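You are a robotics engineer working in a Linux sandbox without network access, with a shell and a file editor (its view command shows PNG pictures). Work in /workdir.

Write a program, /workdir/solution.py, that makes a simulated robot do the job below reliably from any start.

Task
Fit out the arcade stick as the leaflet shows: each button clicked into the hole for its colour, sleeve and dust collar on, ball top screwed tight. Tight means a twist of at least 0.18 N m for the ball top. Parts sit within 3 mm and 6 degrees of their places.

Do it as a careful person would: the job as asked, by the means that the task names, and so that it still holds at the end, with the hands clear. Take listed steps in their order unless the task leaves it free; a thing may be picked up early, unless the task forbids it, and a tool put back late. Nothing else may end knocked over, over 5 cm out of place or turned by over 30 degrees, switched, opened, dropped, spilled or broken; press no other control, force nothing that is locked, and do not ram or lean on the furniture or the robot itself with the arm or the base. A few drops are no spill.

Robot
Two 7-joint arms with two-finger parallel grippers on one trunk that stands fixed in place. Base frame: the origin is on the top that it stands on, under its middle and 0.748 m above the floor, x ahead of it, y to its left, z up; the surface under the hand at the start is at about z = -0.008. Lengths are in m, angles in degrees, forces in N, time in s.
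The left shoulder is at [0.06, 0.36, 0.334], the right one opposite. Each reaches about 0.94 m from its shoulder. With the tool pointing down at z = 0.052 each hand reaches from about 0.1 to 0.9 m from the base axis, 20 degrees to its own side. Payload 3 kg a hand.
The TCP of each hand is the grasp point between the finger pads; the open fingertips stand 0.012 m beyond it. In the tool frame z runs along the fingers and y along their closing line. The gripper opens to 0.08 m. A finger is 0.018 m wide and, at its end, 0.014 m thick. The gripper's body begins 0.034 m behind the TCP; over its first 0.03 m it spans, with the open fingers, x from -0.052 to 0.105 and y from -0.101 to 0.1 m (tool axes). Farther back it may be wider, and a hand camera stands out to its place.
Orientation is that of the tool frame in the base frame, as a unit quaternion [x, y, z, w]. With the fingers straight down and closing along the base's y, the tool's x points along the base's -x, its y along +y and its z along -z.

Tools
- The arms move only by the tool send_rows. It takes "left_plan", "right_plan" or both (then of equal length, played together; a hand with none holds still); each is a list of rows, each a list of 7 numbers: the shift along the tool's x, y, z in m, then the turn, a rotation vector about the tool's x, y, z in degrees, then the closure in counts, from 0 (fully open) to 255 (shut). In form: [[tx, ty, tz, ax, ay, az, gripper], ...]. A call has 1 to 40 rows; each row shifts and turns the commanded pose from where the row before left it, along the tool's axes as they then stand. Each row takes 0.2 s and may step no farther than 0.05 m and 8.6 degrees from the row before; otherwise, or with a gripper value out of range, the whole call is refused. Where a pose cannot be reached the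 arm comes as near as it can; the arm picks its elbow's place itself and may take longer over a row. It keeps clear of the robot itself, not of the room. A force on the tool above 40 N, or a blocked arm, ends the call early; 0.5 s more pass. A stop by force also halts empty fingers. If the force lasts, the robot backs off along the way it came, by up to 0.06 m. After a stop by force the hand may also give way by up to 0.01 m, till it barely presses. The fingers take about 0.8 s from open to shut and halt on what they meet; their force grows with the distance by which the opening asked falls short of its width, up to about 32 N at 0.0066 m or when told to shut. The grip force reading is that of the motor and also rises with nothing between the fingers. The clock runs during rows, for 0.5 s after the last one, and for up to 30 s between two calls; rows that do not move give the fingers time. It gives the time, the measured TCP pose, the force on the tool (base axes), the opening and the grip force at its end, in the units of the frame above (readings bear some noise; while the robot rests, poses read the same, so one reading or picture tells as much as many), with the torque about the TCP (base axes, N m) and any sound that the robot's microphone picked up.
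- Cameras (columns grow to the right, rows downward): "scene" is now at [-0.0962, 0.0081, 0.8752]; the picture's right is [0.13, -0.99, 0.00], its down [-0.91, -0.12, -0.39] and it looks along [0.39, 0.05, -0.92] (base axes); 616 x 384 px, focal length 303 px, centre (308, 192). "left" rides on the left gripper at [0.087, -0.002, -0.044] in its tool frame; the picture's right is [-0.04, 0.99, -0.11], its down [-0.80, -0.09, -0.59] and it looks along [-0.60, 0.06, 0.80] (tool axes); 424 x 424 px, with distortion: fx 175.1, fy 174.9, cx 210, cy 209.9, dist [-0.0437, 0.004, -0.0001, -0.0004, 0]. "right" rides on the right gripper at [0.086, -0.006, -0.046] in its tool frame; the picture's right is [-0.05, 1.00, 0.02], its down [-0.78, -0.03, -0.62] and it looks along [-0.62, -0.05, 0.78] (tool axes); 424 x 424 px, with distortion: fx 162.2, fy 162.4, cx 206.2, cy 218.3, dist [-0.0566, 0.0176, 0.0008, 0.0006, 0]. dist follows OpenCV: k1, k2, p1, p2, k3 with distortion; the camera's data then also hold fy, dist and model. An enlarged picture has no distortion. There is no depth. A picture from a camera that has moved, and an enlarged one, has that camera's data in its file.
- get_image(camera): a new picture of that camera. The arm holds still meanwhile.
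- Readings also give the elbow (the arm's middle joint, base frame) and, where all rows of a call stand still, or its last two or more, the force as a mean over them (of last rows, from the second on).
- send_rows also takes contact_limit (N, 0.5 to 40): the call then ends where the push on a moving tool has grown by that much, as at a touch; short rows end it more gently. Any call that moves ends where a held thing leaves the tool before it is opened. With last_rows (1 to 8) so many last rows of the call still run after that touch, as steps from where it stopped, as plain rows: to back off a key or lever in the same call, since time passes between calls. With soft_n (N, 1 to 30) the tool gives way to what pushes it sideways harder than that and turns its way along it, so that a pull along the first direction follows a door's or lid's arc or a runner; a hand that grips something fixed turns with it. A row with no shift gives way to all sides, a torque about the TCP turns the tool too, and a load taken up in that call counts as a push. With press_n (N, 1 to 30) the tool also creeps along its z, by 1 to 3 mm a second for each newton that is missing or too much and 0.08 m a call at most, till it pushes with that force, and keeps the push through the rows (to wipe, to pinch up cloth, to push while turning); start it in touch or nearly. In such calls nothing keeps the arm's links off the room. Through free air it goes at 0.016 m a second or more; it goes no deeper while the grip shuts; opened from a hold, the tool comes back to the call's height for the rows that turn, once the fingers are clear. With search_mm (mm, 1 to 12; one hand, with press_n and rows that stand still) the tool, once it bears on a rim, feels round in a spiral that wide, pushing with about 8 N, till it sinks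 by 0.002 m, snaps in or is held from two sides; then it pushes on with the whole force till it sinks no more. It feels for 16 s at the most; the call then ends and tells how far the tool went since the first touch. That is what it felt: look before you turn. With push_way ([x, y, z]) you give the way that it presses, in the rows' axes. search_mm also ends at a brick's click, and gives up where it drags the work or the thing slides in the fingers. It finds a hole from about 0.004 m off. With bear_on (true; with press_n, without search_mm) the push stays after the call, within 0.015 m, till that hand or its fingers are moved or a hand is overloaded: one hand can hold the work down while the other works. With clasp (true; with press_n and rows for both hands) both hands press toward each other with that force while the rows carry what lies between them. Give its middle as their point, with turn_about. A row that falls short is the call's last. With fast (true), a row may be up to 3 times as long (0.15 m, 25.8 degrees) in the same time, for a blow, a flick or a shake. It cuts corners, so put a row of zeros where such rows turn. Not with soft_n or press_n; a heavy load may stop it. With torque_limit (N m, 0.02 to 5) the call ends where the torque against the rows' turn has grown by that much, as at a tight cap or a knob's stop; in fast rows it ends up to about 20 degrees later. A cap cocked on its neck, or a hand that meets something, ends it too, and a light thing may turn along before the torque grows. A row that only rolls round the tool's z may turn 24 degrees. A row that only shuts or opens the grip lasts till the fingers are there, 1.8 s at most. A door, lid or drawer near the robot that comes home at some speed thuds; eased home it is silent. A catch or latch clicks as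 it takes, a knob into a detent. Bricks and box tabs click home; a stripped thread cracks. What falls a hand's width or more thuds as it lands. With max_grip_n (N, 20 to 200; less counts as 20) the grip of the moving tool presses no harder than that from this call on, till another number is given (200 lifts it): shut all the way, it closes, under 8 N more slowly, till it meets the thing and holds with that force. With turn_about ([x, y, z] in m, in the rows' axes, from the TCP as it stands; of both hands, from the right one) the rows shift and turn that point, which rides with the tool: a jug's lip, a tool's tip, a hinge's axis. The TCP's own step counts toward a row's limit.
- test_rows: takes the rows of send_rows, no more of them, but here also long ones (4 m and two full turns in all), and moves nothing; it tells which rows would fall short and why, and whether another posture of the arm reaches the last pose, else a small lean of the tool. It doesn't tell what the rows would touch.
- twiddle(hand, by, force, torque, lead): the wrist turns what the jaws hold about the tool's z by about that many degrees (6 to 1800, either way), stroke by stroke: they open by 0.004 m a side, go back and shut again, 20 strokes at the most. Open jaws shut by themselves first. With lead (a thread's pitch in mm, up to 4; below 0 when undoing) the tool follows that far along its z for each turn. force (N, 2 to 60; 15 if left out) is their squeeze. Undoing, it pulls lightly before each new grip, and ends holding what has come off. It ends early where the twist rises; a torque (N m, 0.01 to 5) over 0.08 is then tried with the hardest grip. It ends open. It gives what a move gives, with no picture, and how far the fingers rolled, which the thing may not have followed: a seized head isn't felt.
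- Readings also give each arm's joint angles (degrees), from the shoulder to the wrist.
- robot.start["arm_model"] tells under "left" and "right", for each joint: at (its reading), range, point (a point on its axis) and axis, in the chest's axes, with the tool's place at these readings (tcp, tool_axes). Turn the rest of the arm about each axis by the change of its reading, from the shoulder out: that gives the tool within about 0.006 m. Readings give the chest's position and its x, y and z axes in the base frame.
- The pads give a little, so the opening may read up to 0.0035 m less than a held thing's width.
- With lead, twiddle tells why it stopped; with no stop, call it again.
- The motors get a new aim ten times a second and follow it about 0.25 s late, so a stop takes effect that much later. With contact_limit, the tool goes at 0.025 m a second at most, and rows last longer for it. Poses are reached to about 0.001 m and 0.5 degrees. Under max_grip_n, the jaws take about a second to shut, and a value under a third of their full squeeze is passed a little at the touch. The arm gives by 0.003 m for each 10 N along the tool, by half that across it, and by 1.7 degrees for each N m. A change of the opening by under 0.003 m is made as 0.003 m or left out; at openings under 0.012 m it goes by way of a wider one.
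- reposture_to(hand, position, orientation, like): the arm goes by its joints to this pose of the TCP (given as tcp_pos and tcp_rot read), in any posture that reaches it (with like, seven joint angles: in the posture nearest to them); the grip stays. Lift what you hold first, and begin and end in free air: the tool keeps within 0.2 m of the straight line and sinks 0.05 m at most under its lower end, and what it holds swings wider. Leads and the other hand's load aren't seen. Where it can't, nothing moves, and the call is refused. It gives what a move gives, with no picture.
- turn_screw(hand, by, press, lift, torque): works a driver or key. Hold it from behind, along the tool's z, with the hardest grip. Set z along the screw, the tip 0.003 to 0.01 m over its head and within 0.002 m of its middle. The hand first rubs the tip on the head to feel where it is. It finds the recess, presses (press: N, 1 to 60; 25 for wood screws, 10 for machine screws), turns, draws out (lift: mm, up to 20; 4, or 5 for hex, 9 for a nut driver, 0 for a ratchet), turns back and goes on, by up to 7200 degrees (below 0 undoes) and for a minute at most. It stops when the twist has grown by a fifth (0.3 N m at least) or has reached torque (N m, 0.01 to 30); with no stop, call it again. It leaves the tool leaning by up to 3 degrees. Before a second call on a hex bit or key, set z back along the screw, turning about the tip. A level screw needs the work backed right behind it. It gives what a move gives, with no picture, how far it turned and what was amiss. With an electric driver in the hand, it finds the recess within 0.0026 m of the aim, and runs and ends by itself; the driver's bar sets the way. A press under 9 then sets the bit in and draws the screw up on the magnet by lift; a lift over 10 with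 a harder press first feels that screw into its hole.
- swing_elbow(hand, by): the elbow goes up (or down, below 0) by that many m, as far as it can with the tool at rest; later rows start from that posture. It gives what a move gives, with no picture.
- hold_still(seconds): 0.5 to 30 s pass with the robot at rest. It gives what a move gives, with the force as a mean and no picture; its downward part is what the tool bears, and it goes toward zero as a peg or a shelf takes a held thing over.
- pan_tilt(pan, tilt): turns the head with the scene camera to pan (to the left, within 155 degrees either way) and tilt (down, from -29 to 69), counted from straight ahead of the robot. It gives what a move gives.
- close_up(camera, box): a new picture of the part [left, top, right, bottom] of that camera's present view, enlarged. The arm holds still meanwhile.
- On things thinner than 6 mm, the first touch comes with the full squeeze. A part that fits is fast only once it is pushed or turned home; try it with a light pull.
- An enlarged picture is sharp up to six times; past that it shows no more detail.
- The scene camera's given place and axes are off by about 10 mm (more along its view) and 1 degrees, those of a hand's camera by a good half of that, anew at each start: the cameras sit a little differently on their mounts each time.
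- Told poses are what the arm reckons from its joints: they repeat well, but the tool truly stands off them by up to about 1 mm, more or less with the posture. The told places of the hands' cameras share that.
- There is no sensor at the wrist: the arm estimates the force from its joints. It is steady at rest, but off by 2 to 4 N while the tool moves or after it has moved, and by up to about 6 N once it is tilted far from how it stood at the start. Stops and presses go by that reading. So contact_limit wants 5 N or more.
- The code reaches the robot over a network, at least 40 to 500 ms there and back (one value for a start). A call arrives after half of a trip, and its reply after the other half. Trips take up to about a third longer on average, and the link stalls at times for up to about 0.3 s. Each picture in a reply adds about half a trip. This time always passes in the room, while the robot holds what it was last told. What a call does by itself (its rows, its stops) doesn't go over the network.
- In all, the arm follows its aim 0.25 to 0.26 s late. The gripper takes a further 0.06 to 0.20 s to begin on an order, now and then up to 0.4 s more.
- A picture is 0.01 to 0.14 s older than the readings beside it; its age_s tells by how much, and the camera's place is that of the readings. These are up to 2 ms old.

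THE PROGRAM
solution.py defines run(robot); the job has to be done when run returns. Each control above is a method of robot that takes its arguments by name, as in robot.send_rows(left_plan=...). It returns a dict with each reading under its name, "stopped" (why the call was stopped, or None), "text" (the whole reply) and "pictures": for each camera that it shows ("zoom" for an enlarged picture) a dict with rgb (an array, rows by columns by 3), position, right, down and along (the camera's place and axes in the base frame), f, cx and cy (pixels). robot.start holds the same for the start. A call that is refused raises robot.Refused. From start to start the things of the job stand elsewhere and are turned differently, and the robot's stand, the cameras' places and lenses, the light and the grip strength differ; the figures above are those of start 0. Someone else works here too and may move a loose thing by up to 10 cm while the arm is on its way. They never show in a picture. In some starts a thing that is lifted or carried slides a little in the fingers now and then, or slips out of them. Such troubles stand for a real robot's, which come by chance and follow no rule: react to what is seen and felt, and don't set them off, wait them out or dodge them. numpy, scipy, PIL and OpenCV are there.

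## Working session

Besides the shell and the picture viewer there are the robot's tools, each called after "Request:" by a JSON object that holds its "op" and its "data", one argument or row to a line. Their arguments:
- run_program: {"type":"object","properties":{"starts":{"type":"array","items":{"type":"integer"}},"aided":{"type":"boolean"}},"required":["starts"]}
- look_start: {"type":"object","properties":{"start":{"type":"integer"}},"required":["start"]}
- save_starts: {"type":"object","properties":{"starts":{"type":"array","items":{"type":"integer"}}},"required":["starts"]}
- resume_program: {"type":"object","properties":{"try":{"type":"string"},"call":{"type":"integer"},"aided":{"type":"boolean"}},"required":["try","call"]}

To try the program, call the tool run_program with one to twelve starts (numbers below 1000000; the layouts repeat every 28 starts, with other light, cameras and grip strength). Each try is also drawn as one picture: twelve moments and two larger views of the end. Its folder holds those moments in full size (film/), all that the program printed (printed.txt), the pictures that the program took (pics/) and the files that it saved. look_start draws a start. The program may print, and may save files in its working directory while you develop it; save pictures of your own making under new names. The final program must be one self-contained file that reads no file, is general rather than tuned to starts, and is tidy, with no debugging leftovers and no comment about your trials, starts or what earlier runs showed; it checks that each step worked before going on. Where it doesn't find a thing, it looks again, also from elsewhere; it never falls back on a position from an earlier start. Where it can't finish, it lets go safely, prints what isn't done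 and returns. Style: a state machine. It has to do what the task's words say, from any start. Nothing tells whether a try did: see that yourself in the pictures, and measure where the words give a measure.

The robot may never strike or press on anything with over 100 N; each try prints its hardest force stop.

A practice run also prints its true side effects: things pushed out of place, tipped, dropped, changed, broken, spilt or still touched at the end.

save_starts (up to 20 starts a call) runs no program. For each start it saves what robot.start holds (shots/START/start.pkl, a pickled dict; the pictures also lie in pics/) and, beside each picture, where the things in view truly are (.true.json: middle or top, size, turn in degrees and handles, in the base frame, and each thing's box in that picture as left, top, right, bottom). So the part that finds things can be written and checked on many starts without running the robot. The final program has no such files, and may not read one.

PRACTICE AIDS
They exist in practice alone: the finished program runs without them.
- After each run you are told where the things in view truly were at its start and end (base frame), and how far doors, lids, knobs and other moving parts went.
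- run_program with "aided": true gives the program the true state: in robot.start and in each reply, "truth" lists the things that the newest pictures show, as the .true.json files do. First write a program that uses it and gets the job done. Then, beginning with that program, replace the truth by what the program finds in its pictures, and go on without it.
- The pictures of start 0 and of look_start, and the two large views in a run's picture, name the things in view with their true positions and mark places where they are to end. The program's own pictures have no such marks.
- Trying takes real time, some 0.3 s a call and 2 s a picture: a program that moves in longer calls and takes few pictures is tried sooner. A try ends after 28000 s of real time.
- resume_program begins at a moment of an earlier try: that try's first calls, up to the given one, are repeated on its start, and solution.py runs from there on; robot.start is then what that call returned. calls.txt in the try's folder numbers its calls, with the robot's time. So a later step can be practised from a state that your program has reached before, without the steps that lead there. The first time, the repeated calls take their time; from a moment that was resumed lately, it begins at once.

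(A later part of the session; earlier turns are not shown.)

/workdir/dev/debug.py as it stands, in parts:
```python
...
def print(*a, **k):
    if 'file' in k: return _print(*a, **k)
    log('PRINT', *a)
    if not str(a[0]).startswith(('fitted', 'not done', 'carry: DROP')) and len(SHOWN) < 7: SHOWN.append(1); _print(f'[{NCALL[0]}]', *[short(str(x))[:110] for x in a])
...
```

Request:
{"op": "run_program", "data": {
  "starts": [77774,815280,93332,635788,401017,225932,978805,174447,485368,288032,50998,553986]
}}

```text
start 77774: the program ran to its end; ended at 938 s after 591 calls; force stops 0; side effects: none; picture: runs/060_start77774/film.png
truly, at the start (base frame, m): arcade stick case middle [0.307, 0.049, 0.04], turned -92.0 degrees; dust collar middle [0.544, -0.071, 0.002], turned 46.0 degrees; red arcade button middle [0.403, -0.173, 0.01], turned 132.0 degrees; blue arcade button middle [0.258, 0.304, 0.01], turned -147.0 degrees; green arcade button middle [0.378, 0.258, 0.01], turned 50.0 degrees; yellow arcade button middle [0.279, -0.2, 0.01], turned -103.0 degrees; green arcade button middle [0.154, 0.04, 0.01], turned 175.0 degrees; yellow arcade button middle [0.349, -0.256, 0.01], turned -160.0 degrees; red arcade button middle [0.44, 0.063, 0.01], turned -6.0 degrees; blue arcade button middle [0.435, -0.095, 0.01], turned -54.0 degrees; ball top middle [0.099, 0.183, 0.013], turned 36.0 degrees; arcade stick leaflet middle [0.597, 0.224, 0.123], turned -92.0 degrees; dust filter middle [0.42, -0.32, 0.0], turned -93.0 degrees; white fan middle [0.445, -0.412, 0.004], turned -130.0 degrees; dust filter middle [0.333, -0.322, 0.0], turned -86.0 degrees; white fan middle [0.337, -0.404, 0.004], turned -87.0 degrees
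truly, at the end (base frame, m): arcade stick case middle [0.307, 0.049, 0.04], turned -92.0 degrees; shaft sleeve middle [0.311, 0.141, 0.062], turned 9.0 degrees; dust collar middle [0.312, 0.141, 0.054], turned 46.0 degrees; red arcade button middle [0.293, -0.025, 0.043], turned 86.0 degrees; blue arcade button middle [0.28, -0.064, 0.043], turned -121.0 degrees; green arcade button middle [0.337, -0.032, 0.043], turned 24.0 degrees; yellow arcade button middle [0.295, 0.017, 0.043], turned -3.0 degrees; green arcade button middle [0.283, 0.058, 0.043], turned 119.0 degrees; yellow arcade button middle [0.323, -0.071, 0.043], turned -159.0 degrees; red arcade button middle [0.327, 0.051, 0.043], turned 84.0 degrees; blue arcade button middle [0.338, 0.009, 0.043], turned -135.0 degrees; ball top middle [0.311, 0.141, 0.092], turned 46.0 degrees
fitted: yellow button
fitted: green button
fitted: blue button
fitted: red button
fitted: blue button
fitted: red button
fitted: yellow button
fitted: green button
fitted: sleeve
fitted: collar
fitted: ball top

start 815280: the program ran to its end; ended at 909 s after 600 calls; force stops 0; side effects: none; picture: runs/060_start815280/film.png
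truly, at the start (base frame, m): arcade stick case middle [0.324, 0.223, 0.035], turned -94.0 degrees; dust collar middle [0.489, 0.26, -0.004], turned -114.0 degrees; red arcade button middle [0.261, 0.003, 0.005], turned 1.0 degrees; blue arcade button middle [0.344, 0.465, 0.005], turned -126.0 degrees; green arcade button middle [0.16, -0.023, 0.005], turned 21.0 degrees; yellow arcade button middle [0.409, 0.44, 0.005], turned -25.0 degrees; green arcade button middle [0.486, 0.04, 0.005], turned -55.0 degrees; yellow arcade button middle [0.082, 0.079, 0.005], turned -79.0 degrees; red arcade button middle [0.476, 0.185, 0.005], turned 180.0 degrees; blue arcade button middle [0.171, 0.262, 0.005], turned -21.0 degrees; ball top middle [0.451, 0.112, 0.008], turned -20.0 degrees; dust filter middle [0.403, -0.12, -0.005], turned -56.0 degrees; arcade stick leaflet middle [0.641, 0.372, 0.114], turned -92.0 degrees; dust filter middle [0.316, -0.112, -0.005], turned -75.0 degrees; white fan middle [0.449, -0.197, -0.003], turned -36.0 degrees; dust filter middle [0.231, -0.106, -0.005], turned -71.0 degrees
truly, at the end (base frame, m): arcade stick case middle [0.324, 0.223, 0.035], turned -94.0 degrees; shaft sleeve middle [0.331, 0.316, 0.057], turned -150.0 degrees; dust collar middle [0.33, 0.316, 0.049], turned -115.0 degrees; red arcade button middle [0.345, 0.224, 0.038], turned 32.0 degrees; blue arcade button middle [0.355, 0.182, 0.038], turned 158.0 degrees; green arcade button middle [0.301, 0.233, 0.038], turned -32.0 degrees; yellow arcade button middle [0.311, 0.19, 0.038], turned -30.0 degrees; green arcade button middle [0.352, 0.14, 0.038], turned -127.0 degrees; yellow arcade button middle [0.337, 0.101, 0.038], turned -81.0 degrees; red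 arcade button middle [0.308, 0.148, 0.038], turned -174.0 degrees; blue arcade button middle [0.294, 0.109, 0.038], turned 35.0 degrees; ball top middle [0.331, 0.316, 0.087], turned -144.0 degrees; second window handle middle [0.802, 0.063, 0.527], turned to 0.0 degrees (shut 0.0, open 90.0)
truly, parts that move: second window sash turns from 0 (shut) to 80 (open) degrees: 0 at the start, 0 to 0 on the way, 0 at the end; second window handle turns from 0 (shut) to 90 (open) degrees: 0 at the start, 0 to 0 on the way, 0 at the end
fitted: yellow button
fitted: green button
fitted: blue button
fitted: red button
fitted: blue button
fitted: red button
fitted: yellow button
fitted: green button
fitted: sleeve
grasp: the fingers didn't get the collar
fitted: collar
fitted: ball top

start 93332: the program ran to its end; ended at 769 s after 540 calls; force stops 0; side effects: none; picture: runs/060_start93332/film.png
truly, at the start (base frame, m): arcade stick case middle [0.294, 0.173, 0.033], turned -89.0 degrees; shaft sleeve middle [0.483, 0.101, 0.004], turned 87.0 degrees; dust collar middle [0.498, -0.021, -0.004], turned -119.0 degrees; green arcade button middle [0.418, 0.144, 0.005], turned 32.0 degrees; red arcade button middle [0.103, 0.185, 0.005], turned 158.0 degrees; yellow arcade button middle [0.386, -0.061, 0.005], turned -133.0 degrees; blue arcade button middle [0.071, -0.06, 0.005], turned 34.0 degrees; yellow arcade button middle [0.311, -0.165, 0.005], turned -169.0 degrees; blue arcade button middle [0.285, 0.372, 0.005], turned -88.0 degrees; green arcade button middle [0.403, -0.14, 0.005], turned 149.0 degrees; red arcade button middle [0.035, 0.167, 0.005], turned -27.0 degrees; ball top middle [0.193, -0.063, 0.007], turned 28.0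 degrees; arcade stick leaflet middle [0.61, 0.242, 0.116], turned -93.0 degrees; dust filter middle [0.424, -0.29, -0.005], turned -132.0 degrees; white fan middle [0.472, -0.365, -0.002], turned -69.0 degrees; dust filter middle [0.341, -0.307, -0.005], turned -57.0 degrees
truly, at the end (base frame, m): arcade stick case middle [0.294, 0.173, 0.033], turned -89.0 degrees; shaft sleeve middle [0.292, 0.26, 0.054], turned 93.0 degrees; dust collar middle [0.291, 0.261, 0.046], turned -121.0 degrees; green arcade button middle [0.313, 0.175, 0.036], turned -29.0 degrees; red arcade button middle [0.327, 0.137, 0.036], turned 132.0 degrees; yellow arcade button middle [0.328, 0.097, 0.036], turned -111.0 degrees; blue arcade button middle [0.285, 0.141, 0.036], turned -68.0 degrees; yellow arcade button middle [0.271, 0.179, 0.036], turned 106.0 degrees; blue arcade button middle [0.318, 0.058, 0.036], turned -87.0 degrees; green arcade button middle [0.286, 0.101, 0.036], turned -142.0 degrees; red arcade button middle [0.276, 0.063, 0.036], turned 9.0 degrees; ball top middle [0.292, 0.261, 0.083], turned 87.0 degrees; second window handle middle [0.804, -0.098, 0.527], turned to 0.0 degrees (shut 0.0, open 90.0)
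truly, parts that move: second window handle turns from 0 (shut) to 90 (open) degrees: 0 at the start, 0 to 0 on the way, 0 at the end
fitted: blue button
fitted: yellow button
fitted: red button
fitted: green button
fitted: red button
fitted: green button
fitted: blue button
fitted: yellow button
fitted: sleeve
fitted: collar
fitted: ball top

start 635788: the program ran to its end; ended at 851 s after 550 calls; force stops 0; side effects: none; picture: runs/060_start635788/film.png
truly, at the start (base frame, m): arcade stick case middle [0.307, 0.068, 0.038], turned -87.0 degrees; dust collar middle [0.487, 0.052, 0.003], turned -132.0 degrees; red arcade button middle [0.485, 0.302, 0.011], turned -140.0 degrees; yellow arcade button middle [0.44, -0.153, 0.011], turned -176.0 degrees; green arcade button middle [0.425, 0.198, 0.011], turned 163.0 degrees; blue arcade button middle [0.474, -0.023, 0.011], turned 73.0 degrees; green arcade button middle [0.395, -0.131, 0.011], turned -3.0 degrees; blue arcade button middle [0.236, 0.252, 0.011], turned 102.0 degrees; red arcade button middle [0.078, -0.139, 0.011], turned -170.0 degrees; yellow arcade button middle [0.125, 0.14, 0.011], turned 140.0 degrees; ball top middle [0.149, -0.044, 0.013], turned -125.0 degrees; arcade stick leaflet middle [0.638, 0.17, 0.124], turned -87.0 degrees; dust filter middle [0.438, -0.247, 0.001], turned -108.0 degrees; dust filter middle [0.348, -0.259, 0.001], turned -92.0 degrees; white fan middle [0.428, -0.349, 0.005], turned -77.0 degrees; white fan middle [0.349, -0.335, 0.005], turned -88.0 degrees
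truly, at the end (base frame, m): arcade stick case middle [0.307, 0.068, 0.038], turned -87.0 degrees; shaft sleeve middle [0.303, 0.152, 0.058], turned 99.0 degrees; dust collar middle [0.303, 0.152, 0.051], turned -133.0 degrees; red arcade button middle [0.325, 0.071, 0.041], turned -55.0 degrees; yellow arcade button middle [0.339, 0.034, 0.041], turned 133.0 degrees; green arcade button middle [0.341, -0.005, 0.041], turned -137.0 degrees; blue arcade button middle [0.332, -0.042, 0.041], turned 74.0 degrees; green arcade button middle [0.284, 0.073, 0.041], turned 2.0 degrees; blue arcade button middle [0.299, 0.036, 0.041], turned 61.0 degrees; red arcade button middle [0.301, -0.002, 0.041], turned -38.0 degrees; yellow arcade button middle [0.292, -0.039, 0.041], turned 160.0 degrees; ball top middle [0.303, 0.153, 0.086], turned 158.0 degrees
fitted: blue button
fitted: green button
fitted: yellow button
fitted: red button
fitted: yellow button
fitted: red button
fitted: blue button
fitted: green button
fitted: sleeve
fitted: collar
fitted: ball top

start 401017: the program ran to its end; ended at 826 s after 564 calls; force stops 0; side effects: none; picture: runs/060_start401017/film.png
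truly, at the start (base frame, m): arcade stick case middle [0.329, 0.148, 0.04], turned 105.0 degrees; dust collar middle [0.518, -0.045, 0.005], turned 42.0 degrees; red arcade button middle [0.53, -0.149, 0.013], turned 164.0 degrees; yellow arcade button middle [0.219, -0.232, 0.013], turned 80.0 degrees; green arcade button middle [0.262, 0.384, 0.013], turned -141.0 degrees; blue arcade button middle [0.141, 0.038, 0.013], turned 165.0 degrees; green arcade button middle [0.36, -0.127, 0.013], turned -108.0 degrees; blue arcade button middle [0.16, 0.213, 0.013], turned 125.0 degrees; red arcade button middle [0.432, -0.081, 0.013], turned -17.0 degrees; yellow arcade button middle [0.068, -0.156, 0.013], turned -2.0 degrees; ball top middle [0.365, 0.367, 0.015], turned -26.0 degrees; arcade stick leaflet middle [0.598, 0.236, 0.128], turned -87.0 degrees; dust filter middle [0.433, -0.262, 0.004], turned -107.0 degrees; white fan middle [0.46, -0.358, 0.007], turned -75.0 degrees; dust filter middle [0.347, -0.265, 0.004], turned -83.0 degrees; thumb nut middle [0.464, -0.422, 0.006], turned 71.0 degrees
truly, at the end (base frame, m): arcade stick case middle [0.328, 0.146, 0.04], turned 105.0 degrees; shaft sleeve middle [0.349, 0.066, 0.059], turned 112.0 degrees; dust collar middle [0.349, 0.066, 0.052], turned 40.0 degrees; red arcade button middle [0.312, 0.14, 0.042], turned -89.0 degrees; yellow arcade button middle [0.291, 0.172, 0.042], turned 89.0 degrees; green arcade button middle [0.351, 0.145, 0.042], turned -136.0 degrees; blue arcade button middle [0.282, 0.246, 0.042], turned 164.0 degrees; green arcade button middle [0.281, 0.209, 0.042], turned -75.0 degrees; blue arcade button middle [0.33, 0.178, 0.042], turned 48.0 degrees; red arcade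 button middle [0.321, 0.214, 0.042], turned 63.0 degrees; yellow arcade button middle [0.322, 0.251, 0.042], turned -42.0 degrees; ball top middle [0.349, 0.066, 0.086], turned -105.0 degrees; second window handle middle [0.8, -0.043, 0.537], turned to 0.0 degrees (shut 0.0, open 90.0)
truly, parts that move: second window handle turns from 0 (shut) to 90 (open) degrees: 0 at the start, 0 to 0 on the way, 0 at the end
fitted: blue button
fitted: green button
fitted: yellow button
fitted: red button
fitted: yellow button
fitted: red button
fitted: blue button
fitted: green button
fitted: sleeve
fitted: collar
fitted: ball top

start 225932: the program ran to its end; ended at 997 s after 587 calls; force stops 0; side effects: none; picture: runs/060_start225932/film.png
truly, at the start (base frame, m): arcade stick case middle [0.261, 0.182, 0.036], turned -96.0 degrees; dust collar middle [0.323, -0.047, -0.002], turned -154.0 degrees; blue arcade button middle [0.196, -0.118, 0.006], turned -100.0 degrees; yellow arcade button middle [0.245, -0.143, 0.006], turned -38.0 degrees; red arcade button middle [0.336, 0.422, 0.006], turned -64.0 degrees; green arcade button middle [0.066, 0.173, 0.006], turned -55.0 degrees; red arcade button middle [0.528, -0.144, 0.006], turned -119.0 degrees; green arcade button middle [0.406, 0.325, 0.006], turned 104.0 degrees; blue arcade button middle [0.216, -0.052, 0.006], turned -68.0 degrees; yellow arcade button middle [0.401, 0.072, 0.006], turned 177.0 degrees; ball top middle [0.43, -0.033, 0.009], turned 144.0 degrees; arcade stick leaflet middle [0.563, 0.325, 0.124], turned -87.0 degrees; dust filter middle [0.403, -0.217, -0.004], turned -90.0 degrees; dust filter middle [0.311, -0.216, -0.004], turned -77.0 degrees;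 white fan middle [0.429, -0.304, -0.001], turned -81.0 degrees
truly, at the end (base frame, m): arcade stick case middle [0.261, 0.183, 0.036], turned -96.0 degrees; shaft sleeve middle [0.27, 0.274, 0.058], turned 167.0 degrees; dust collar middle [0.271, 0.274, 0.05], turned -148.0 degrees; blue arcade button middle [0.243, 0.109, 0.039], turned -143.0 degrees; yellow arcade button middle [0.228, 0.071, 0.039], turned -19.0 degrees; red arcade button middle [0.238, 0.192, 0.039], turned -29.0 degrees; green arcade button middle [0.247, 0.151, 0.039], turned 45.0 degrees; red arcade button middle [0.286, 0.099, 0.039], turned -62.0 degrees; green arcade button middle [0.271, 0.061, 0.039], turned 102.0 degrees; blue arcade button middle [0.281, 0.183, 0.039], turned -68.0 degrees; yellow arcade button middle [0.29, 0.141, 0.039], turned 120.0 degrees; ball top middle [0.27, 0.274, 0.088], turned 175.0 degrees; second window handle middle [0.777, -0.018, 0.529], turned to 0.0 degrees (shut 0.0, open 90.0)
truly, parts that move: second window handle turns from 0 (shut) to 90 (open) degrees: 0 at the start, 0 to 0 on the way, 0 at the end
fitted: green button
fitted: red button
fitted: yellow button
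fitted: blue button
fitted: yellow button
fitted: blue button
fitted: green button
fitted: red button
fitted: sleeve
fitted: collar
fitted: ball top

start 978805: the program ran to its end; ended at 803 s after 557 calls; force stops 0; side effects: none; picture: runs/060_start978805/film.png
truly, at the start (base frame, m): arcade stick case middle [0.317, 0.138, 0.033], turned -98.0 degrees; dust collar middle [0.458, 0.042, -0.002], turned 61.0 degrees; yellow arcade button middle [0.41, -0.131, 0.006], turned 75.0 degrees; blue arcade button middle [0.358, -0.145, 0.006], turned 66.0 degrees; green arcade button middle [0.373, 0.355, 0.006], turned -11.0 degrees; red arcade button middle [0.139, 0.203, 0.006], turned 176.0 degrees; green arcade button middle [0.249, -0.055, 0.006], turned 49.0 degrees; red arcade button middle [0.496, -0.032, 0.006], turned 93.0 degrees; yellow arcade button middle [0.445, 0.13, 0.006], turned -159.0 degrees; blue arcade button middle [0.138, 0.135, 0.006], turned -37.0 degrees; ball top middle [0.124, 0.055, 0.008], turned -7.0 degrees; arcade stick leaflet middle [0.618, 0.258, 0.12], turned -99.0 degrees
truly, at the end (base frame, m): arcade stick case middle [0.317, 0.138, 0.033], turned -98.0 degrees; shaft sleeve middle [0.329, 0.222, 0.053], turned -16.0 degrees; dust collar middle [0.328, 0.222, 0.046], turned 55.0 degrees; yellow arcade button middle [0.297, 0.071, 0.036], turned -15.0 degrees; blue arcade button middle [0.342, 0.099, 0.036], turned 131.0 degrees; green arcade button middle [0.296, 0.148, 0.036], turned -61.0 degrees; red arcade button middle [0.303, 0.109, 0.036], turned -139.0 degrees; green arcade button middle [0.337, 0.06, 0.036], turned 28.0 degrees; red arcade button middle [0.321, 0.026,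 0.036], turned 90.0 degrees; yellow arcade button middle [0.335, 0.138, 0.036], turned -54.0 degrees; blue arcade button middle [0.282, 0.036, 0.036], turned -12.0 degrees; ball top middle [0.329, 0.222, 0.081], turned -33.0 degrees; second window sash middle [0.841, -0.213, 0.742], turned to 0.0 degrees (shut 0.0, open 80.0)
truly, parts that move: second window sash turns from 0 (shut) to 80 (open) degrees: 0 at the start, 0 to 0 on the way, 0 at the end
fitted: red button
grasp: the fingers didn't get the green button
fitted: green button
fitted: blue button
fitted: yellow button
fitted: blue button
fitted: yellow button
fitted: red button
fitted: green button
fitted: sleeve
fitted: collar
fitted: ball top

start 174447: the program ran to its end; ended at 785 s after 558 calls; force stops 0; side effects: none; picture: runs/060_start174447/film.png
truly, at the start (base frame, m): arcade stick case middle [0.345, 0.166, 0.039], turned -91.0 degrees; dust collar middle [0.478, 0.007, 0.0], turned 149.0 degrees; red arcade button middle [0.505, 0.084, 0.009], turned -161.0 degrees; yellow arcade button middle [0.541, -0.009, 0.009], turned -4.0 degrees; green arcade button middle [0.496, -0.073, 0.009], turned 105.0 degrees; blue arcade button middle [0.49, 0.268, 0.009], turned -124.0 degrees; green arcade button middle [0.512, 0.172, 0.009], turned -12.0 degrees; blue arcade button middle [0.305, -0.043, 0.009], turned -74.0 degrees; red arcade button middle [0.206, -0.08, 0.009], turned 144.0 degrees; yellow arcade button middle [0.159, 0.148, 0.009], turned -145.0 degrees; ball top middle [0.181, 0.068, 0.011], turned -33.0 degrees; arcade stick leaflet middle [0.671, 0.25, 0.117], turned -98.0 degrees; dust filter middle [0.396, -0.218, -0.002], turned -89.0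 degrees; dust filter middle [0.31, -0.219, -0.002], turned -105.0 degrees; white fan middle [0.423, -0.324, 0.002], turned -63.0 degrees; thumb nut middle [0.361, -0.331, 0.0], turned 128.0 degrees
truly, at the end (base frame, m): arcade stick case middle [0.345, 0.167, 0.039], turned -91.0 degrees; shaft sleeve middle [0.348, 0.261, 0.061], turned -169.0 degrees; dust collar middle [0.348, 0.261, 0.054], turned 147.0 degrees; red arcade button middle [0.366, 0.168, 0.042], turned -85.0 degrees; yellow arcade button middle [0.379, 0.126, 0.042], turned 60.0 degrees; green arcade button middle [0.378, 0.083, 0.042], turned 94.0 degrees; blue arcade button middle [0.365, 0.042, 0.042], turned -130.0 degrees; green arcade button middle [0.321, 0.175, 0.042], turned -37.0 degrees; blue arcade button middle [0.334, 0.132, 0.042], turned -127.0 degrees; red arcade button middle [0.333, 0.089, 0.042], turned 76.0 degrees; yellow arcade button middle [0.32, 0.049, 0.042], turned -126.0 degrees; ball top middle [0.347, 0.261, 0.093], turned -74.0 degrees; second window handle middle [0.806, -0.09, 0.53], turned to 0.0 degrees (shut 0.0, open 90.0)
truly, parts that move: second window handle turns from 0 (shut) to 90 (open) degrees: 0 at the start, 0 to 0 on the way, 0 at the end
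fitted: blue button
fitted: green button
fitted: yellow button
fitted: red button
fitted: yellow button
fitted: red button
fitted: blue button
fitted: green button
fitted: sleeve
fitted: collar
fitted: ball top

start 485368: the program ran to its end; ended at 997 s after 571 calls; force stops 0; side effects: none; picture: runs/060_start485368/film.png
truly, at the start (base frame, m): arcade stick case middle [0.297, 0.099, 0.034], turned -89.0 degrees; dust collar middle [0.445, -0.177, -0.001], turned 69.0 degrees; blue arcade button middle [0.46, -0.086, 0.007], turned -132.0 degrees; green arcade button middle [0.18, 0.07, 0.007], turned 114.0 degrees; red arcade button middle [0.092, 0.136, 0.007], turned 63.0 degrees; yellow arcade button middle [0.454, 0.17, 0.007], turned 116.0 degrees; red arcade button middle [0.452, 0.105, 0.007], turned -28.0 degrees; blue arcade button middle [0.186, -0.141, 0.007], turned -128.0 degrees; green arcade button middle [0.529, -0.097, 0.007], turned 34.0 degrees; ball top middle [0.389, 0.311, 0.01], turned -70.0 degrees; arcade stick leaflet middle [0.609, 0.209, 0.122], turned -90.0 degrees; dust filter middle [0.408, -0.292, -0.002], turned -103.0 degrees; dust filter middle [0.314, -0.288, -0.002], turned -88.0 degrees; white fan middle [0.404, -0.375, 0.001], turned -91.0 degrees; speed knob middle [0.478, -0.443, 0.002], turned 70.0 degrees; white fan middle [0.322, -0.378, 0.001], turned -88.0 degrees
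truly, at the end (base frame, m): arcade stick case middle [0.297, 0.099, 0.034], turned -89.0 degrees; shaft sleeve middle [0.295, 0.183, 0.054], turned 61.0 degrees; dust collar middle [0.296, 0.183, 0.047], turned 68.0 degrees; blue arcade button middle [0.315, 0.101, 0.037], turned -128.0 degrees; green arcade button middle [0.279, -0.007, 0.037], turned 115.0 degrees; yellow arcade button middle [0.275, 0.105, 0.037], turned -83.0 degrees; red arcade button middle [0.288, 0.068, 0.037], turned 86.0 degrees; yellow arcade button middle [0.329, 0.026, 0.037], turned 172.0 degrees; red arcade button middle [0.319, -0.011, 0.037], turned -28.0 degrees; blue arcade button middle [0.289, 0.029, 0.037], turned -101.0 degrees; green arcade button middle [0.328, 0.064, 0.037], turned 82.0 degrees; ball top middle [0.295, 0.183, 0.082], turned -3.0 degrees; second window handle middle [0.788, -0.097, 0.53], turned to 0.0 degrees (shut 0.0, open 90.0)
truly, parts that move: second window sash turns from 0 (shut) to 80 (open) degrees: 0 at the start, 0 to 0 on the way, 0 at the end; second window handle turns from 0 (shut) to 90 (open) degrees: 0 at the start, 0 to 0 on the way, 0 at the end
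fitted: red button
fitted: yellow button
fitted: green button
fitted: blue button
fitted: green button
fitted: blue button
fitted: red button
fitted: yellow button
fitted: sleeve
fitted: collar
fitted: ball top

start 288032: the program ran to its end; ended at 741 s after 523 calls; force stops 0; side effects: none; picture: runs/060_start288032/film.png
truly, at the start (base frame, m): arcade stick case middle [0.328, 0.083, 0.033], turned -93.0 degrees; dust collar middle [0.516, -0.161, -0.001], turned -18.0 degrees; blue arcade button middle [0.29, 0.429, 0.007], turned -145.0 degrees; yellow arcade button middle [0.364, -0.151, 0.007], turned -143.0 degrees; red arcade button middle [0.339, 0.298, 0.007], turned 34.0 degrees; green arcade button middle [0.449, 0.211, 0.007], turned 2.0 degrees; red arcade button middle [0.073, -0.141, 0.007], turned -17.0 degrees; green arcade button middle [0.155, 0.002, 0.007], turned 171.0 degrees; blue arcade button middle [0.295, -0.149, 0.007], turned 61.0 degrees; yellow arcade button middle [0.463, 0.107, 0.007], turned 107.0 degrees; ball top middle [0.414, -0.206, 0.009], turned 138.0 degrees; arcade stick leaflet middle [0.612, 0.093, 0.123], turned -91.0 degrees; dust filter middle [0.416, -0.282, -0.002], turned -91.0 degrees; dust filter middle [0.337, -0.284, -0.002], turned -90.0 degrees
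truly, at the end (base frame, m): arcade stick case middle [0.328, 0.084, 0.033], turned -94.0 degrees; shaft sleeve middle [0.334, 0.167, 0.053], turned 155.0 degrees; dust collar middle [0.333, 0.167, 0.046], turned -14.0 degrees; blue arcade button middle [0.315, 0.016, 0.036], turned -40.0 degrees; yellow arcade button middle [0.302, -0.019, 0.036], turned -109.0 degrees; red arcade button middle [0.354, 0.009, 0.036], turned 43.0 degrees; green arcade button middle [0.341, -0.026, 0.036], turned 2.0 degrees; red arcade button middle [0.307, 0.092, 0.036], turned 4.0 degrees; green arcade button middle [0.317, 0.054, 0.036], turned 165.0 degrees; blue arcade button middle [0.346, 0.084, 0.036], turned 114.0 degrees; yellow arcade button middle [0.356, 0.047, 0.036], turned -173.0 degrees; ball top middle [0.333, 0.167, 0.081], turned 42.0 degrees
fitted: green button
fitted: red button
fitted: yellow button
fitted: blue button
fitted: yellow button
fitted: blue button
fitted: green button
fitted: red button
fitted: sleeve
fitted: collar
fitted: ball top

start 50998: the program ran to its end; ended at 944 s after 612 calls; force stops 0; side effects: none; picture: runs/060_start50998/film.png
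truly, at the start (base frame, m): arcade stick case middle [0.261, 0.071, 0.042], turned -90.0 degrees; dust collar middle [0.311, -0.235, 0.003], turned 133.0 degrees; yellow arcade button middle [0.392, 0.217, 0.011], turned 84.0 degrees; blue arcade button middle [0.175, 0.308, 0.011], turned -42.0 degrees; green arcade button middle [0.119, 0.176, 0.011], turned -144.0 degrees; red arcade button middle [0.383, -0.235, 0.011], turned 81.0 degrees; green arcade button middle [0.079, 0.067, 0.011], turned -92.0 degrees; red arcade button middle [-0.017, -0.132, 0.011], turned -46.0 degrees; yellow arcade button middle [0.124, 0.015, 0.011], turned -103.0 degrees; blue arcade button middle [0.214, 0.264, 0.011], turned -134.0 degrees; ball top middle [0.12, -0.149, 0.014], turned -91.0 degrees; arcade stick leaflet middle [0.541, 0.302, 0.126], turned -88.0 degrees; dust filter middle [0.392, -0.299, 0.001], turned -94.0 degrees; white fan middle [0.453, -0.378, 0.004], turned -100.0 degrees; dust filter middle [0.311, -0.305, 0.001], turned -91.0 degrees; thumb nut middle [0.45, -0.434, 0.003], turned 133.0 degrees
truly, at the end (base frame, m): arcade stick case middle [0.26, 0.071, 0.042], turned -90.0 degrees; shaft sleeve middle [0.26, 0.165, 0.064], turned 34.0 degrees; dust collar middle [0.26, 0.166, 0.056], turned 102.0 degrees; yellow arcade button middle [0.28, 0.073, 0.045], turned -177.0 degrees; blue arcade button middle [0.239, -0.046, 0.045], turned -37.0 degrees; green arcade button middle [0.295, -0.01, 0.045], turned -69.0 degrees; red arcade button middle [0.283, -0.051, 0.045], turned 77.0 degrees; green arcade button middle [0.236, 0.078, 0.045], turned -145.0 degrees; red arcade button middle [0.25, 0.037, 0.045], turned -54.0 degrees; yellow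 arcade button middle [0.25, -0.005, 0.045], turned -131.0 degrees; blue arcade button middle [0.294, 0.032, 0.045], turned -147.0 degrees; ball top middle [0.259, 0.165, 0.095], turned -108.0 degrees; second window handle middle [0.768, -0.082, 0.533], turned to 0.0 degrees (shut 0.0, open 90.0)
truly, parts that move: second window handle turns from 0 (shut) to 90 (open) degrees: 0 at the start, 0 to 0 on the way, 0 at the end
fitted: red button
fitted: green button
fitted: blue button
fitted: yellow button
fitted: blue button
fitted: yellow button
fitted: red button
fitted: green button
fitted: sleeve
check_seat: the collar isn't seen in its seat
fitted: collar
fitted: ball top

start 553986: the program ran to its end; ended at 792 s after 566 calls; force stops 2, the hardest at 46 N; side effects: none; picture: runs/060_start553986/film.png
truly, at the start (base frame, m): arcade stick case middle [0.327, 0.036, 0.037], turned -102.0 degrees; dust collar middle [0.574, -0.076, 0.003], turned 129.0 degrees; red arcade button middle [0.234, -0.204, 0.01], turned -12.0 degrees; yellow arcade button middle [0.493, 0.045, 0.01], turned -59.0 degrees; green arcade button middle [0.179, 0.022, 0.01], turned 6.0 degrees; blue arcade button middle [0.292, 0.222, 0.01], turned -165.0 degrees; green arcade button middle [0.44, -0.222, 0.01], turned -175.0 degrees; blue arcade button middle [0.481, -0.009, 0.01], turned 38.0 degrees; red arcade button middle [0.288, -0.17, 0.01], turned 105.0 degrees; yellow arcade button middle [0.218, 0.272, 0.01], turned -92.0 degrees; ball top middle [0.45, 0.371, 0.013], turned -22.0 degrees; arcade stick leaflet middle [0.599, 0.269, 0.124], turned -95.0 degrees; dust filter middle [0.415, -0.308, 0.001], turned -78.0 degrees; white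 fan middle [0.402, -0.384, 0.005], turned -95.0 degrees; dust filter middle [0.321, -0.292, 0.001], turned -111.0 degrees; thumb nut middle [0.443, -0.439, 0.003], turned 51.0 degrees
truly, at the end (base frame, m): arcade stick case middle [0.324, 0.041, 0.037], turned -100.0 degrees; shaft sleeve middle [0.338, 0.123, 0.057], turned -7.0 degrees; dust collar middle [0.337, 0.122, 0.05], turned 137.0 degrees; red arcade button middle [0.342, 0.039, 0.04], turned 50.0 degrees; yellow arcade button middle [0.286, -0.058, 0.04], turned 26.0 degrees; green arcade button middle [0.303, 0.051, 0.04], turned -43.0 degrees; blue arcade button middle [0.324, -0.07, 0.04], turned -168.0 degrees; green arcade button middle [0.341, -0.036, 0.04], turned -178.0 degrees; blue arcade button middle [0.309, 0.013, 0.04], turned 55.0 degrees; red arcade button middle [0.303, -0.025, 0.04], turned -159.0 degrees; yellow arcade button middle [0.348, 0.001, 0.04], turned -20.0 degrees; ball top middle [0.338, 0.123, 0.085], turned 161.0 degrees
fitted: blue button
fitted: green button
fitted: yellow button
fitted: red button
fitted: yellow button
fitted: red button
fitted: blue button
fitted: green button
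fitted: sleeve
fitted: collar
insert: stopped in row 5 (left hand): the force on the tool passed its limit at 40 N (the readings are from after the stop); the commanded pose is now the measured one
insert: stopped in row 5 (left hand): the force on the tool passed its limit at 46 N (the readings are from after the stop); the commanded pose is now the measured one
fitted: ball top
```

```bash
cd /workdir; cmp solution.py /tmp/final_v1.py && echo same; ls runs | tail -15; ls runs/060_start77774; cat runs/060_start77774/printed.txt
```

```text
same
057_start938471
058_start938471
059_start119015
060_start174447
060_start225932
060_start288032
060_start401017
060_start485368
060_start50998
060_start553986
060_start635788
060_start77774
060_start815280
060_start93332
060_start978805
calls.txt
film
film.png
pics
printed.txt
solution.py
fitted: yellow button
fitted: green button
fitted: blue button
fitted: red button
fitted: blue button
fitted: red button
fitted: yellow button
fitted: green button
fitted: sleeve
fitted: collar
fitted: ball top
```

```bash
cd /workdir; ls runs/060_start77774/film; ls runs/060_start77774/pics | head -40; ls runs/060_start77774/pics | wc -l; ls runs/060_start77774/pics | tail -8; cat dev/tile.py
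```

```text
00_0s.png
01_37s.png
02_75s.png
03_122s.png
04_170s.png
05_238s.png
06_330s.png
07_455s.png
08_610s.png
09_715s.png
10_840s.png
11_938s.png
000_left.json
000_left.png
000_right.json
000_right.png
000_scene.json
000_scene.png
007_scene.json
007_scene.png
008_zoom.json
008_zoom.png
009_zoom.json
009_zoom.png
010_zoom.json
010_zoom.png
011_zoom.json
011_zoom.png
012_zoom.json
012_zoom.png
013_zoom.json
013_zoom.png
014_zoom.json
014_zoom.png
015_zoom.json
015_zoom.png
016_zoom.json
016_zoom.png
020_zoom.json
020_zoom.png
025_zoom.json
025_zoom.png
028_zoom.json
028_zoom.png
033_zoom.json
033_zoom.png
036_zoom.json
036_zoom.png
039_zoom.json
039_zoom.png
045_zoom.json
045_zoom.png
222
567_zoom.json
567_zoom.png
569_zoom.json
569_zoom.png
582_zoom.json
582_zoom.png
643_zoom.json
643_zoom.png
import sys,cv2,numpy as np
# tile.py out ncols scale files...
out=sys.argv[1]; nc=int(sys.argv[2]); sc=float(sys.argv[3])
ims=[]
for f in sys.argv[4:]:
    im=cv2.imread(f)
    im=cv2.resize(im,None,fx=sc,fy=sc,interpolation=cv2.INTER_CUBIC if sc>1 else cv2.INTER_AREA)
    cv2.putText(im,f.split('/')[-1][:-4],(3,14),0,0.5,(0,255,255),1)
    ims.append(im)
H=max(i.shape[0] for i in ims);W=max(i.shape[1] for i in ims)
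ims=[cv2.copyMakeBorder(i,0,H-i.shape[0],0,W-i.shape[1],0) for i in ims]
while len(ims)%nc: ims.append(ims[0]*0)
cv2.imwrite(out,np.vstack([np.hstack(ims[i:i+nc]) for i in range(0,len(ims),nc)]))
```

View /workdir/runs/060_start77774/film.png

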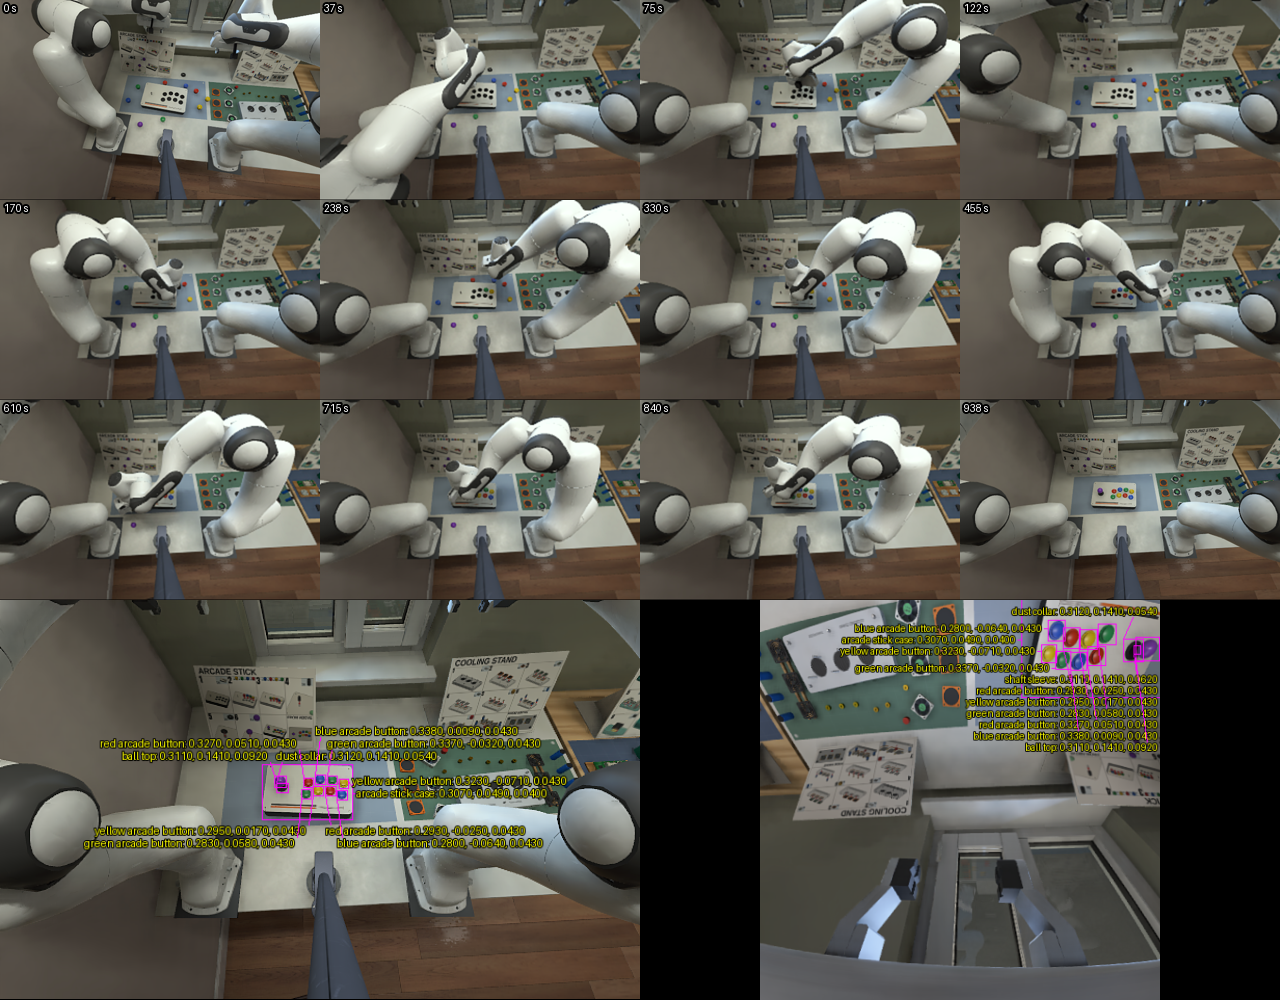

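```bash
cd /workdir; head -50 runs/060_start77774/calls.txt | cut -c1-170; python dev/tile.py /tmp/t.png 6 0.33 $(ls runs/060_start77774/pics/0[0-4]*_zoom.png | head -18)
```

```text
1 1.4 s send_rows
2 2.8 s send_rows
3 4.8 s reposture_to
4 6.2 s reposture_to
5 7.5 s pan_tilt
6 7.7 s get_image
7 8.0 s close_up
8 8.3 s close_up
9 8.6 s close_up
10 8.9 s close_up
11 9.2 s close_up
12 9.5 s close_up
13 9.8 s close_up
14 10.1 s close_up
15 10.4 s close_up
16 21.6 s reposture_to
17 23.2 s reposture_to
18 23.4 s close_up
19 25.4 s reposture_to
20 27.0 s reposture_to
21 28.5 s reposture_to
22 28.7 s close_up
23 32.1 s reposture_to
24 32.3 s close_up
25 34.2 s reposture_to
26 35.9 s reposture_to
27 37.4 s reposture_to
28 37.6 s close_up
29 40.0 s reposture_to
30 42.1 s reposture_to
31 42.3 s close_up
32 44.5 s reposture_to
33 44.7 s close_up
34 47.4 s reposture_to
35 49.7 s reposture_to
36 52.1 s reposture_to
37 54.4 s reposture_to
38 54.6 s close_up
39 57.1 s reposture_to
40 59.1 s reposture_to
41 61.1 s reposture_to
42 63.6 s reposture_to
43 65.2 s reposture_to
44 66.6 s reposture_to
45 66.8 s close_up
46 69.0 s reposture_to
47 69.3 s close_up
48 72.1 s reposture_to
49 74.5 s reposture_to
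50 76.5 s reposture_to
```

View /tmp/t.png

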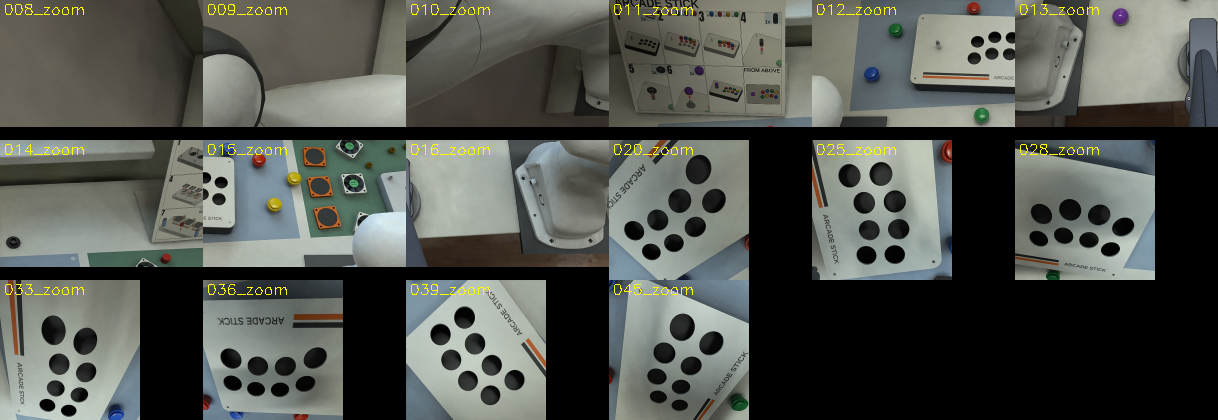

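```bash
cd /workdir; grep -n "leaflet" solution.py | head -40; sed -n "$(grep -n 'def read_leaflet' solution.py | head -1 | cut -d: -f1),+75p" solution.py
```

```text
597:def find_leaflet(top):
598:    """The colours of the holes in the leaflet's view from above, and the card's foot, axes and width."""
622:    """A point and the heading of the top's left edge, the line beyond the leaflet where it turns darker."""
859:        """The trunk, the walls, the sill, the leaflet and the other job, which gets the more room the farther in."""
1571:        """Finds the case and reads the leaflet, with the hand cameras if the scene camera can't."""
1578:        leaflet = next(filter(None, (find_leaflet(Map(view, room.table)) for view in views)), None)
1579:        if not leaflet:
1580:            raise Setback("the leaflet can't be read")
1581:        colours, room.card = leaflet
1614:        _, room.card = find_leaflet(top) or (None, room.card)sed: -e expression #1, char 1: unknown command: ','
```

```bash
cd /workdir; python dev/tile.py /tmp/t.png 6 0.33 $(ls runs/060_start77774/pics/*_zoom.png | sed -n 17,34p)
```

```text
(no output)
```

View /tmp/t.png

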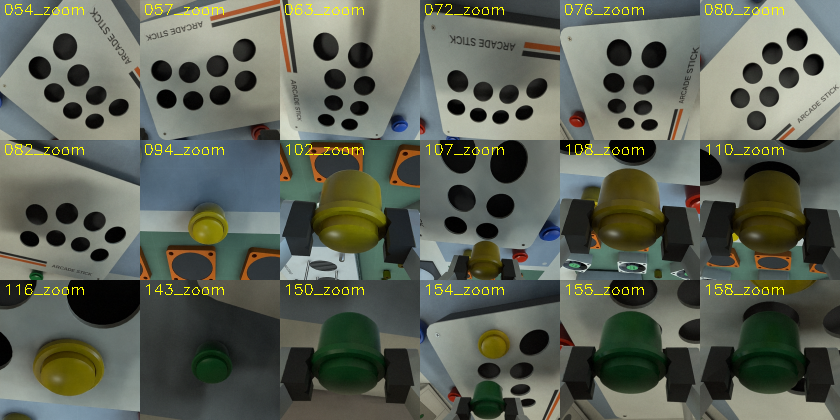

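```bash
cd /workdir; cat dev/lib.py; python - <<'E'
import cv2
print(cv2.imread('runs/060_start77774/film/11_938s.png').shape, cv2.imread('runs/060_start77774/pics/011_zoom.png').shape)
E
sed -n 590,620p solution.py; sed -n 1565,1620p solution.py
```

```text
import glob,os
for f in sorted(glob.glob('/workdir/dev/src/*.py')):
    exec(compile(open(f).read(),f,'exec'))
np.set_printoptions(precision=4,suppress=True,linewidth=200)
import pickle,sys,time
def load(s): return pickle.load(open(glob.glob(f'/workdir/runs/01[1-3]_start{s}/data.pkl')[0],'rb'))
def draw(view,body,hiders=(),mag=1,crop=None,im=None):
    if im is None: im=cv2.resize((255*(view.picture['rgb']/255.)**.6).astype(np.uint8),None,fx=mag,fy=mag,interpolation=cv2.INTER_CUBIC)
    for P,N,look in outline(view,body,hiders)[0]:
        for u in view.project(P): cv2.circle(im,tuple(np.round(((u+.5)*mag-.5)*16).astype(int).tolist()),12,(0,255,255),-1,cv2.LINE_AA,4)
    if crop:
        u=(view.project(body.position)+.5)*mag; im=cv2.getRectSubPix(im,(crop,crop),tuple(map(float,u)))
    return im
def mont(ims,n,f='/workdir/dev/t.png'):
    ims=list(ims);ims+=[ims[0]*0]*(-len(ims)%n)
    cv2.imwrite(f,np.vstack([np.hstack(ims[i:i+n]) for i in range(0,len(ims),n)])[:,:,::-1])
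import json
def pic(path):
    j=json.load(open(path+'.json'));j={k:(np.array(v) if isinstance(v,list) else v) for k,v in j.items()};j['rgb']=cv2.imread(path+'.png')[:,:,::-1].copy();return j
def mkroom(v):
    r=Room([np.array([.06,.36,.334]),np.array([.06,-.36,.334])]);r.case=find_case(Map(v,.045),{});top=Map(v,r.table)
    r.colours,r.card=find_leaflet(top);r.corner=find_corner(top,r.card);r.other_mat=find_other_mat(top);r.doubt=0;r.wanted=Counter({kind: 2 if shape is BUTTON else 1 for kind, (shape, _) in KINDS.items()});return r,top
STARTS=[*range(12),12,14,19,21,22,23]
(400, 640, 3) (384, 616, 3)
        if hit.sum() >= 4 and all(norm(case.position - other.position) > 0.004 for _, other in cases):
            cases.append((hit.sum() - 100 * misses.min(1)[hit].mean(), case))
    cases = [fit(top.view, case, (0.01, 0.01, 0.01, 1, 1, 3), (0.004, 0.003, 0.002, 0.001), hiders)
             for _, case in sorted(cases, key=lambda pair: -pair[0])[:3]]
    return max((case for case in cases if case.score > 0.4), key=score, default=None)


def find_leaflet(top):
    """The colours of the holes in the leaflet's view from above, and the card's foot, axes and width."""
    discs = np.concatenate([top.blobs(colour, 6, 15) for colour in COLOURS])
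    pattern = np.array([CARD_BALL, *CARD_BUTTONS])

    def card(x):
        axes = spin(UP, x[2]) @ spin([0, 1, 0], np.radians(CARD_LEAN))
        return np.array([x[0], x[1], top.level]), axes, x[3]

    def printed(x):
        foot, axes, width = card(x)
        return top.view.on_level(top.view.project(foot + width * pattern @ [-axes[:, 1], axes[:, 2]]), top.level)

    for ball, last in itertools.product(top.blobs("purple", 6, 15), discs):
        if norm(last - ball - (0, -0.06, 0)) > 0.03:
            continue
        x = least_squares(lambda x: np.ravel(printed(x)[[0, -1]] - [ball, last]), [ball[0] - 0.07, ball[1] + 0.1, 0, 0.4]).x
        middles = discs[norm(printed(x)[1:, None] - discs).argmin(1)]
        best = least_squares(lambda x: np.ravel(printed(x) - [ball, *middles]), x)
        if np.abs(best.fun).max() < 0.0025:
            return [looks_at(top.view, middle + circle(0.002))[0] for middle in middles], card(best.x)
    return None


                arm.reposture(arm.parking())
        pan, tilt = HEAD_POSES[self.tries % len(HEAD_POSES)]
        self.rig.act("pan_tilt", pan=pan, tilt=tilt)
        return self.survey

    def survey(self):
        """Finds the case and reads the leaflet, with the hand cameras if the scene camera can't."""
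        room = self.room
        self.overview = self.rig.overview("scene", np.zeros(6))
        room.case = find_case(Map(self.overview, CASE_HEIGHT), {})
        if not room.case:
            raise Setback("the case isn't in sight")
        views = itertools.chain([self.overview], (self.rig.overview(arm.name, arm.fix) for arm in self.arms))
        leaflet = next(filter(None, (find_leaflet(Map(view, room.table)) for view in views)), None)
        if not leaflet:
            raise Setback("the leaflet can't be read")
        colours, room.card = leaflet
        self.steps = [Step(f"{colours[hole]} button", hole) for hole in HOLE_ORDER]
        self.steps += [Step(kind, None) for kind in ("sleeve", "collar", "ball top")]
        room.wanted = Counter(step.kind for step in self.steps)
        self.read_room()
        return self.calibrate

    def calibrate(self):
        """Looks at the case from several sides to learn its size and how the cameras really sit."""
        room, sightings = self.room, [("scene", self.overview, self.room.case)]
        for arm in self.arms:
            middle = room.case.place(HOLES.mean(0))
            for wish in CALIBRATION_VIEWS:
                view = self.view_from(arm, middle, 0.1, wish[0] - 45 * arm.chain.side, *wish[1:])
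                seen = view and find_case(Map(view, middle[2], around(middle, 0.2)), {}, arm.fingers())
                if seen:
                    sightings.append((arm.name, view, seen))
                    middle[:2] = seen.place(HOLES.mean(0))[:2]
        fixes, case, error = adjust(sightings, room.case)
        if len(sightings) < 5 or error > 0.001:
            raise Setback("the views of the case don't agree")
        for arm in self.arms:
            arm.fix = fixes.get(arm.name, arm.fix)
        self.rig.scene_fix, room.case, room.doubt = fixes["scene"], case, 0.0
        self.overview = View(self.overview.picture, self.rig.scene_fix)
        self.read_room()
        self.tries = 0
        return self.choose

    def read_room(self):
        """Enters what the overview shows into the room."""
        room = self.room
        top = Map(self.overview, room.table)
        _, room.card = find_leaflet(top) or (None, room.card)
        room.corner, room.other_mat = find_corner(top, room.card), find_other_mat(top)
        room.parts = find_parts(self.overview, room)

    # ------------------------------------------------------------ fetching a part

    def choose(self):
```

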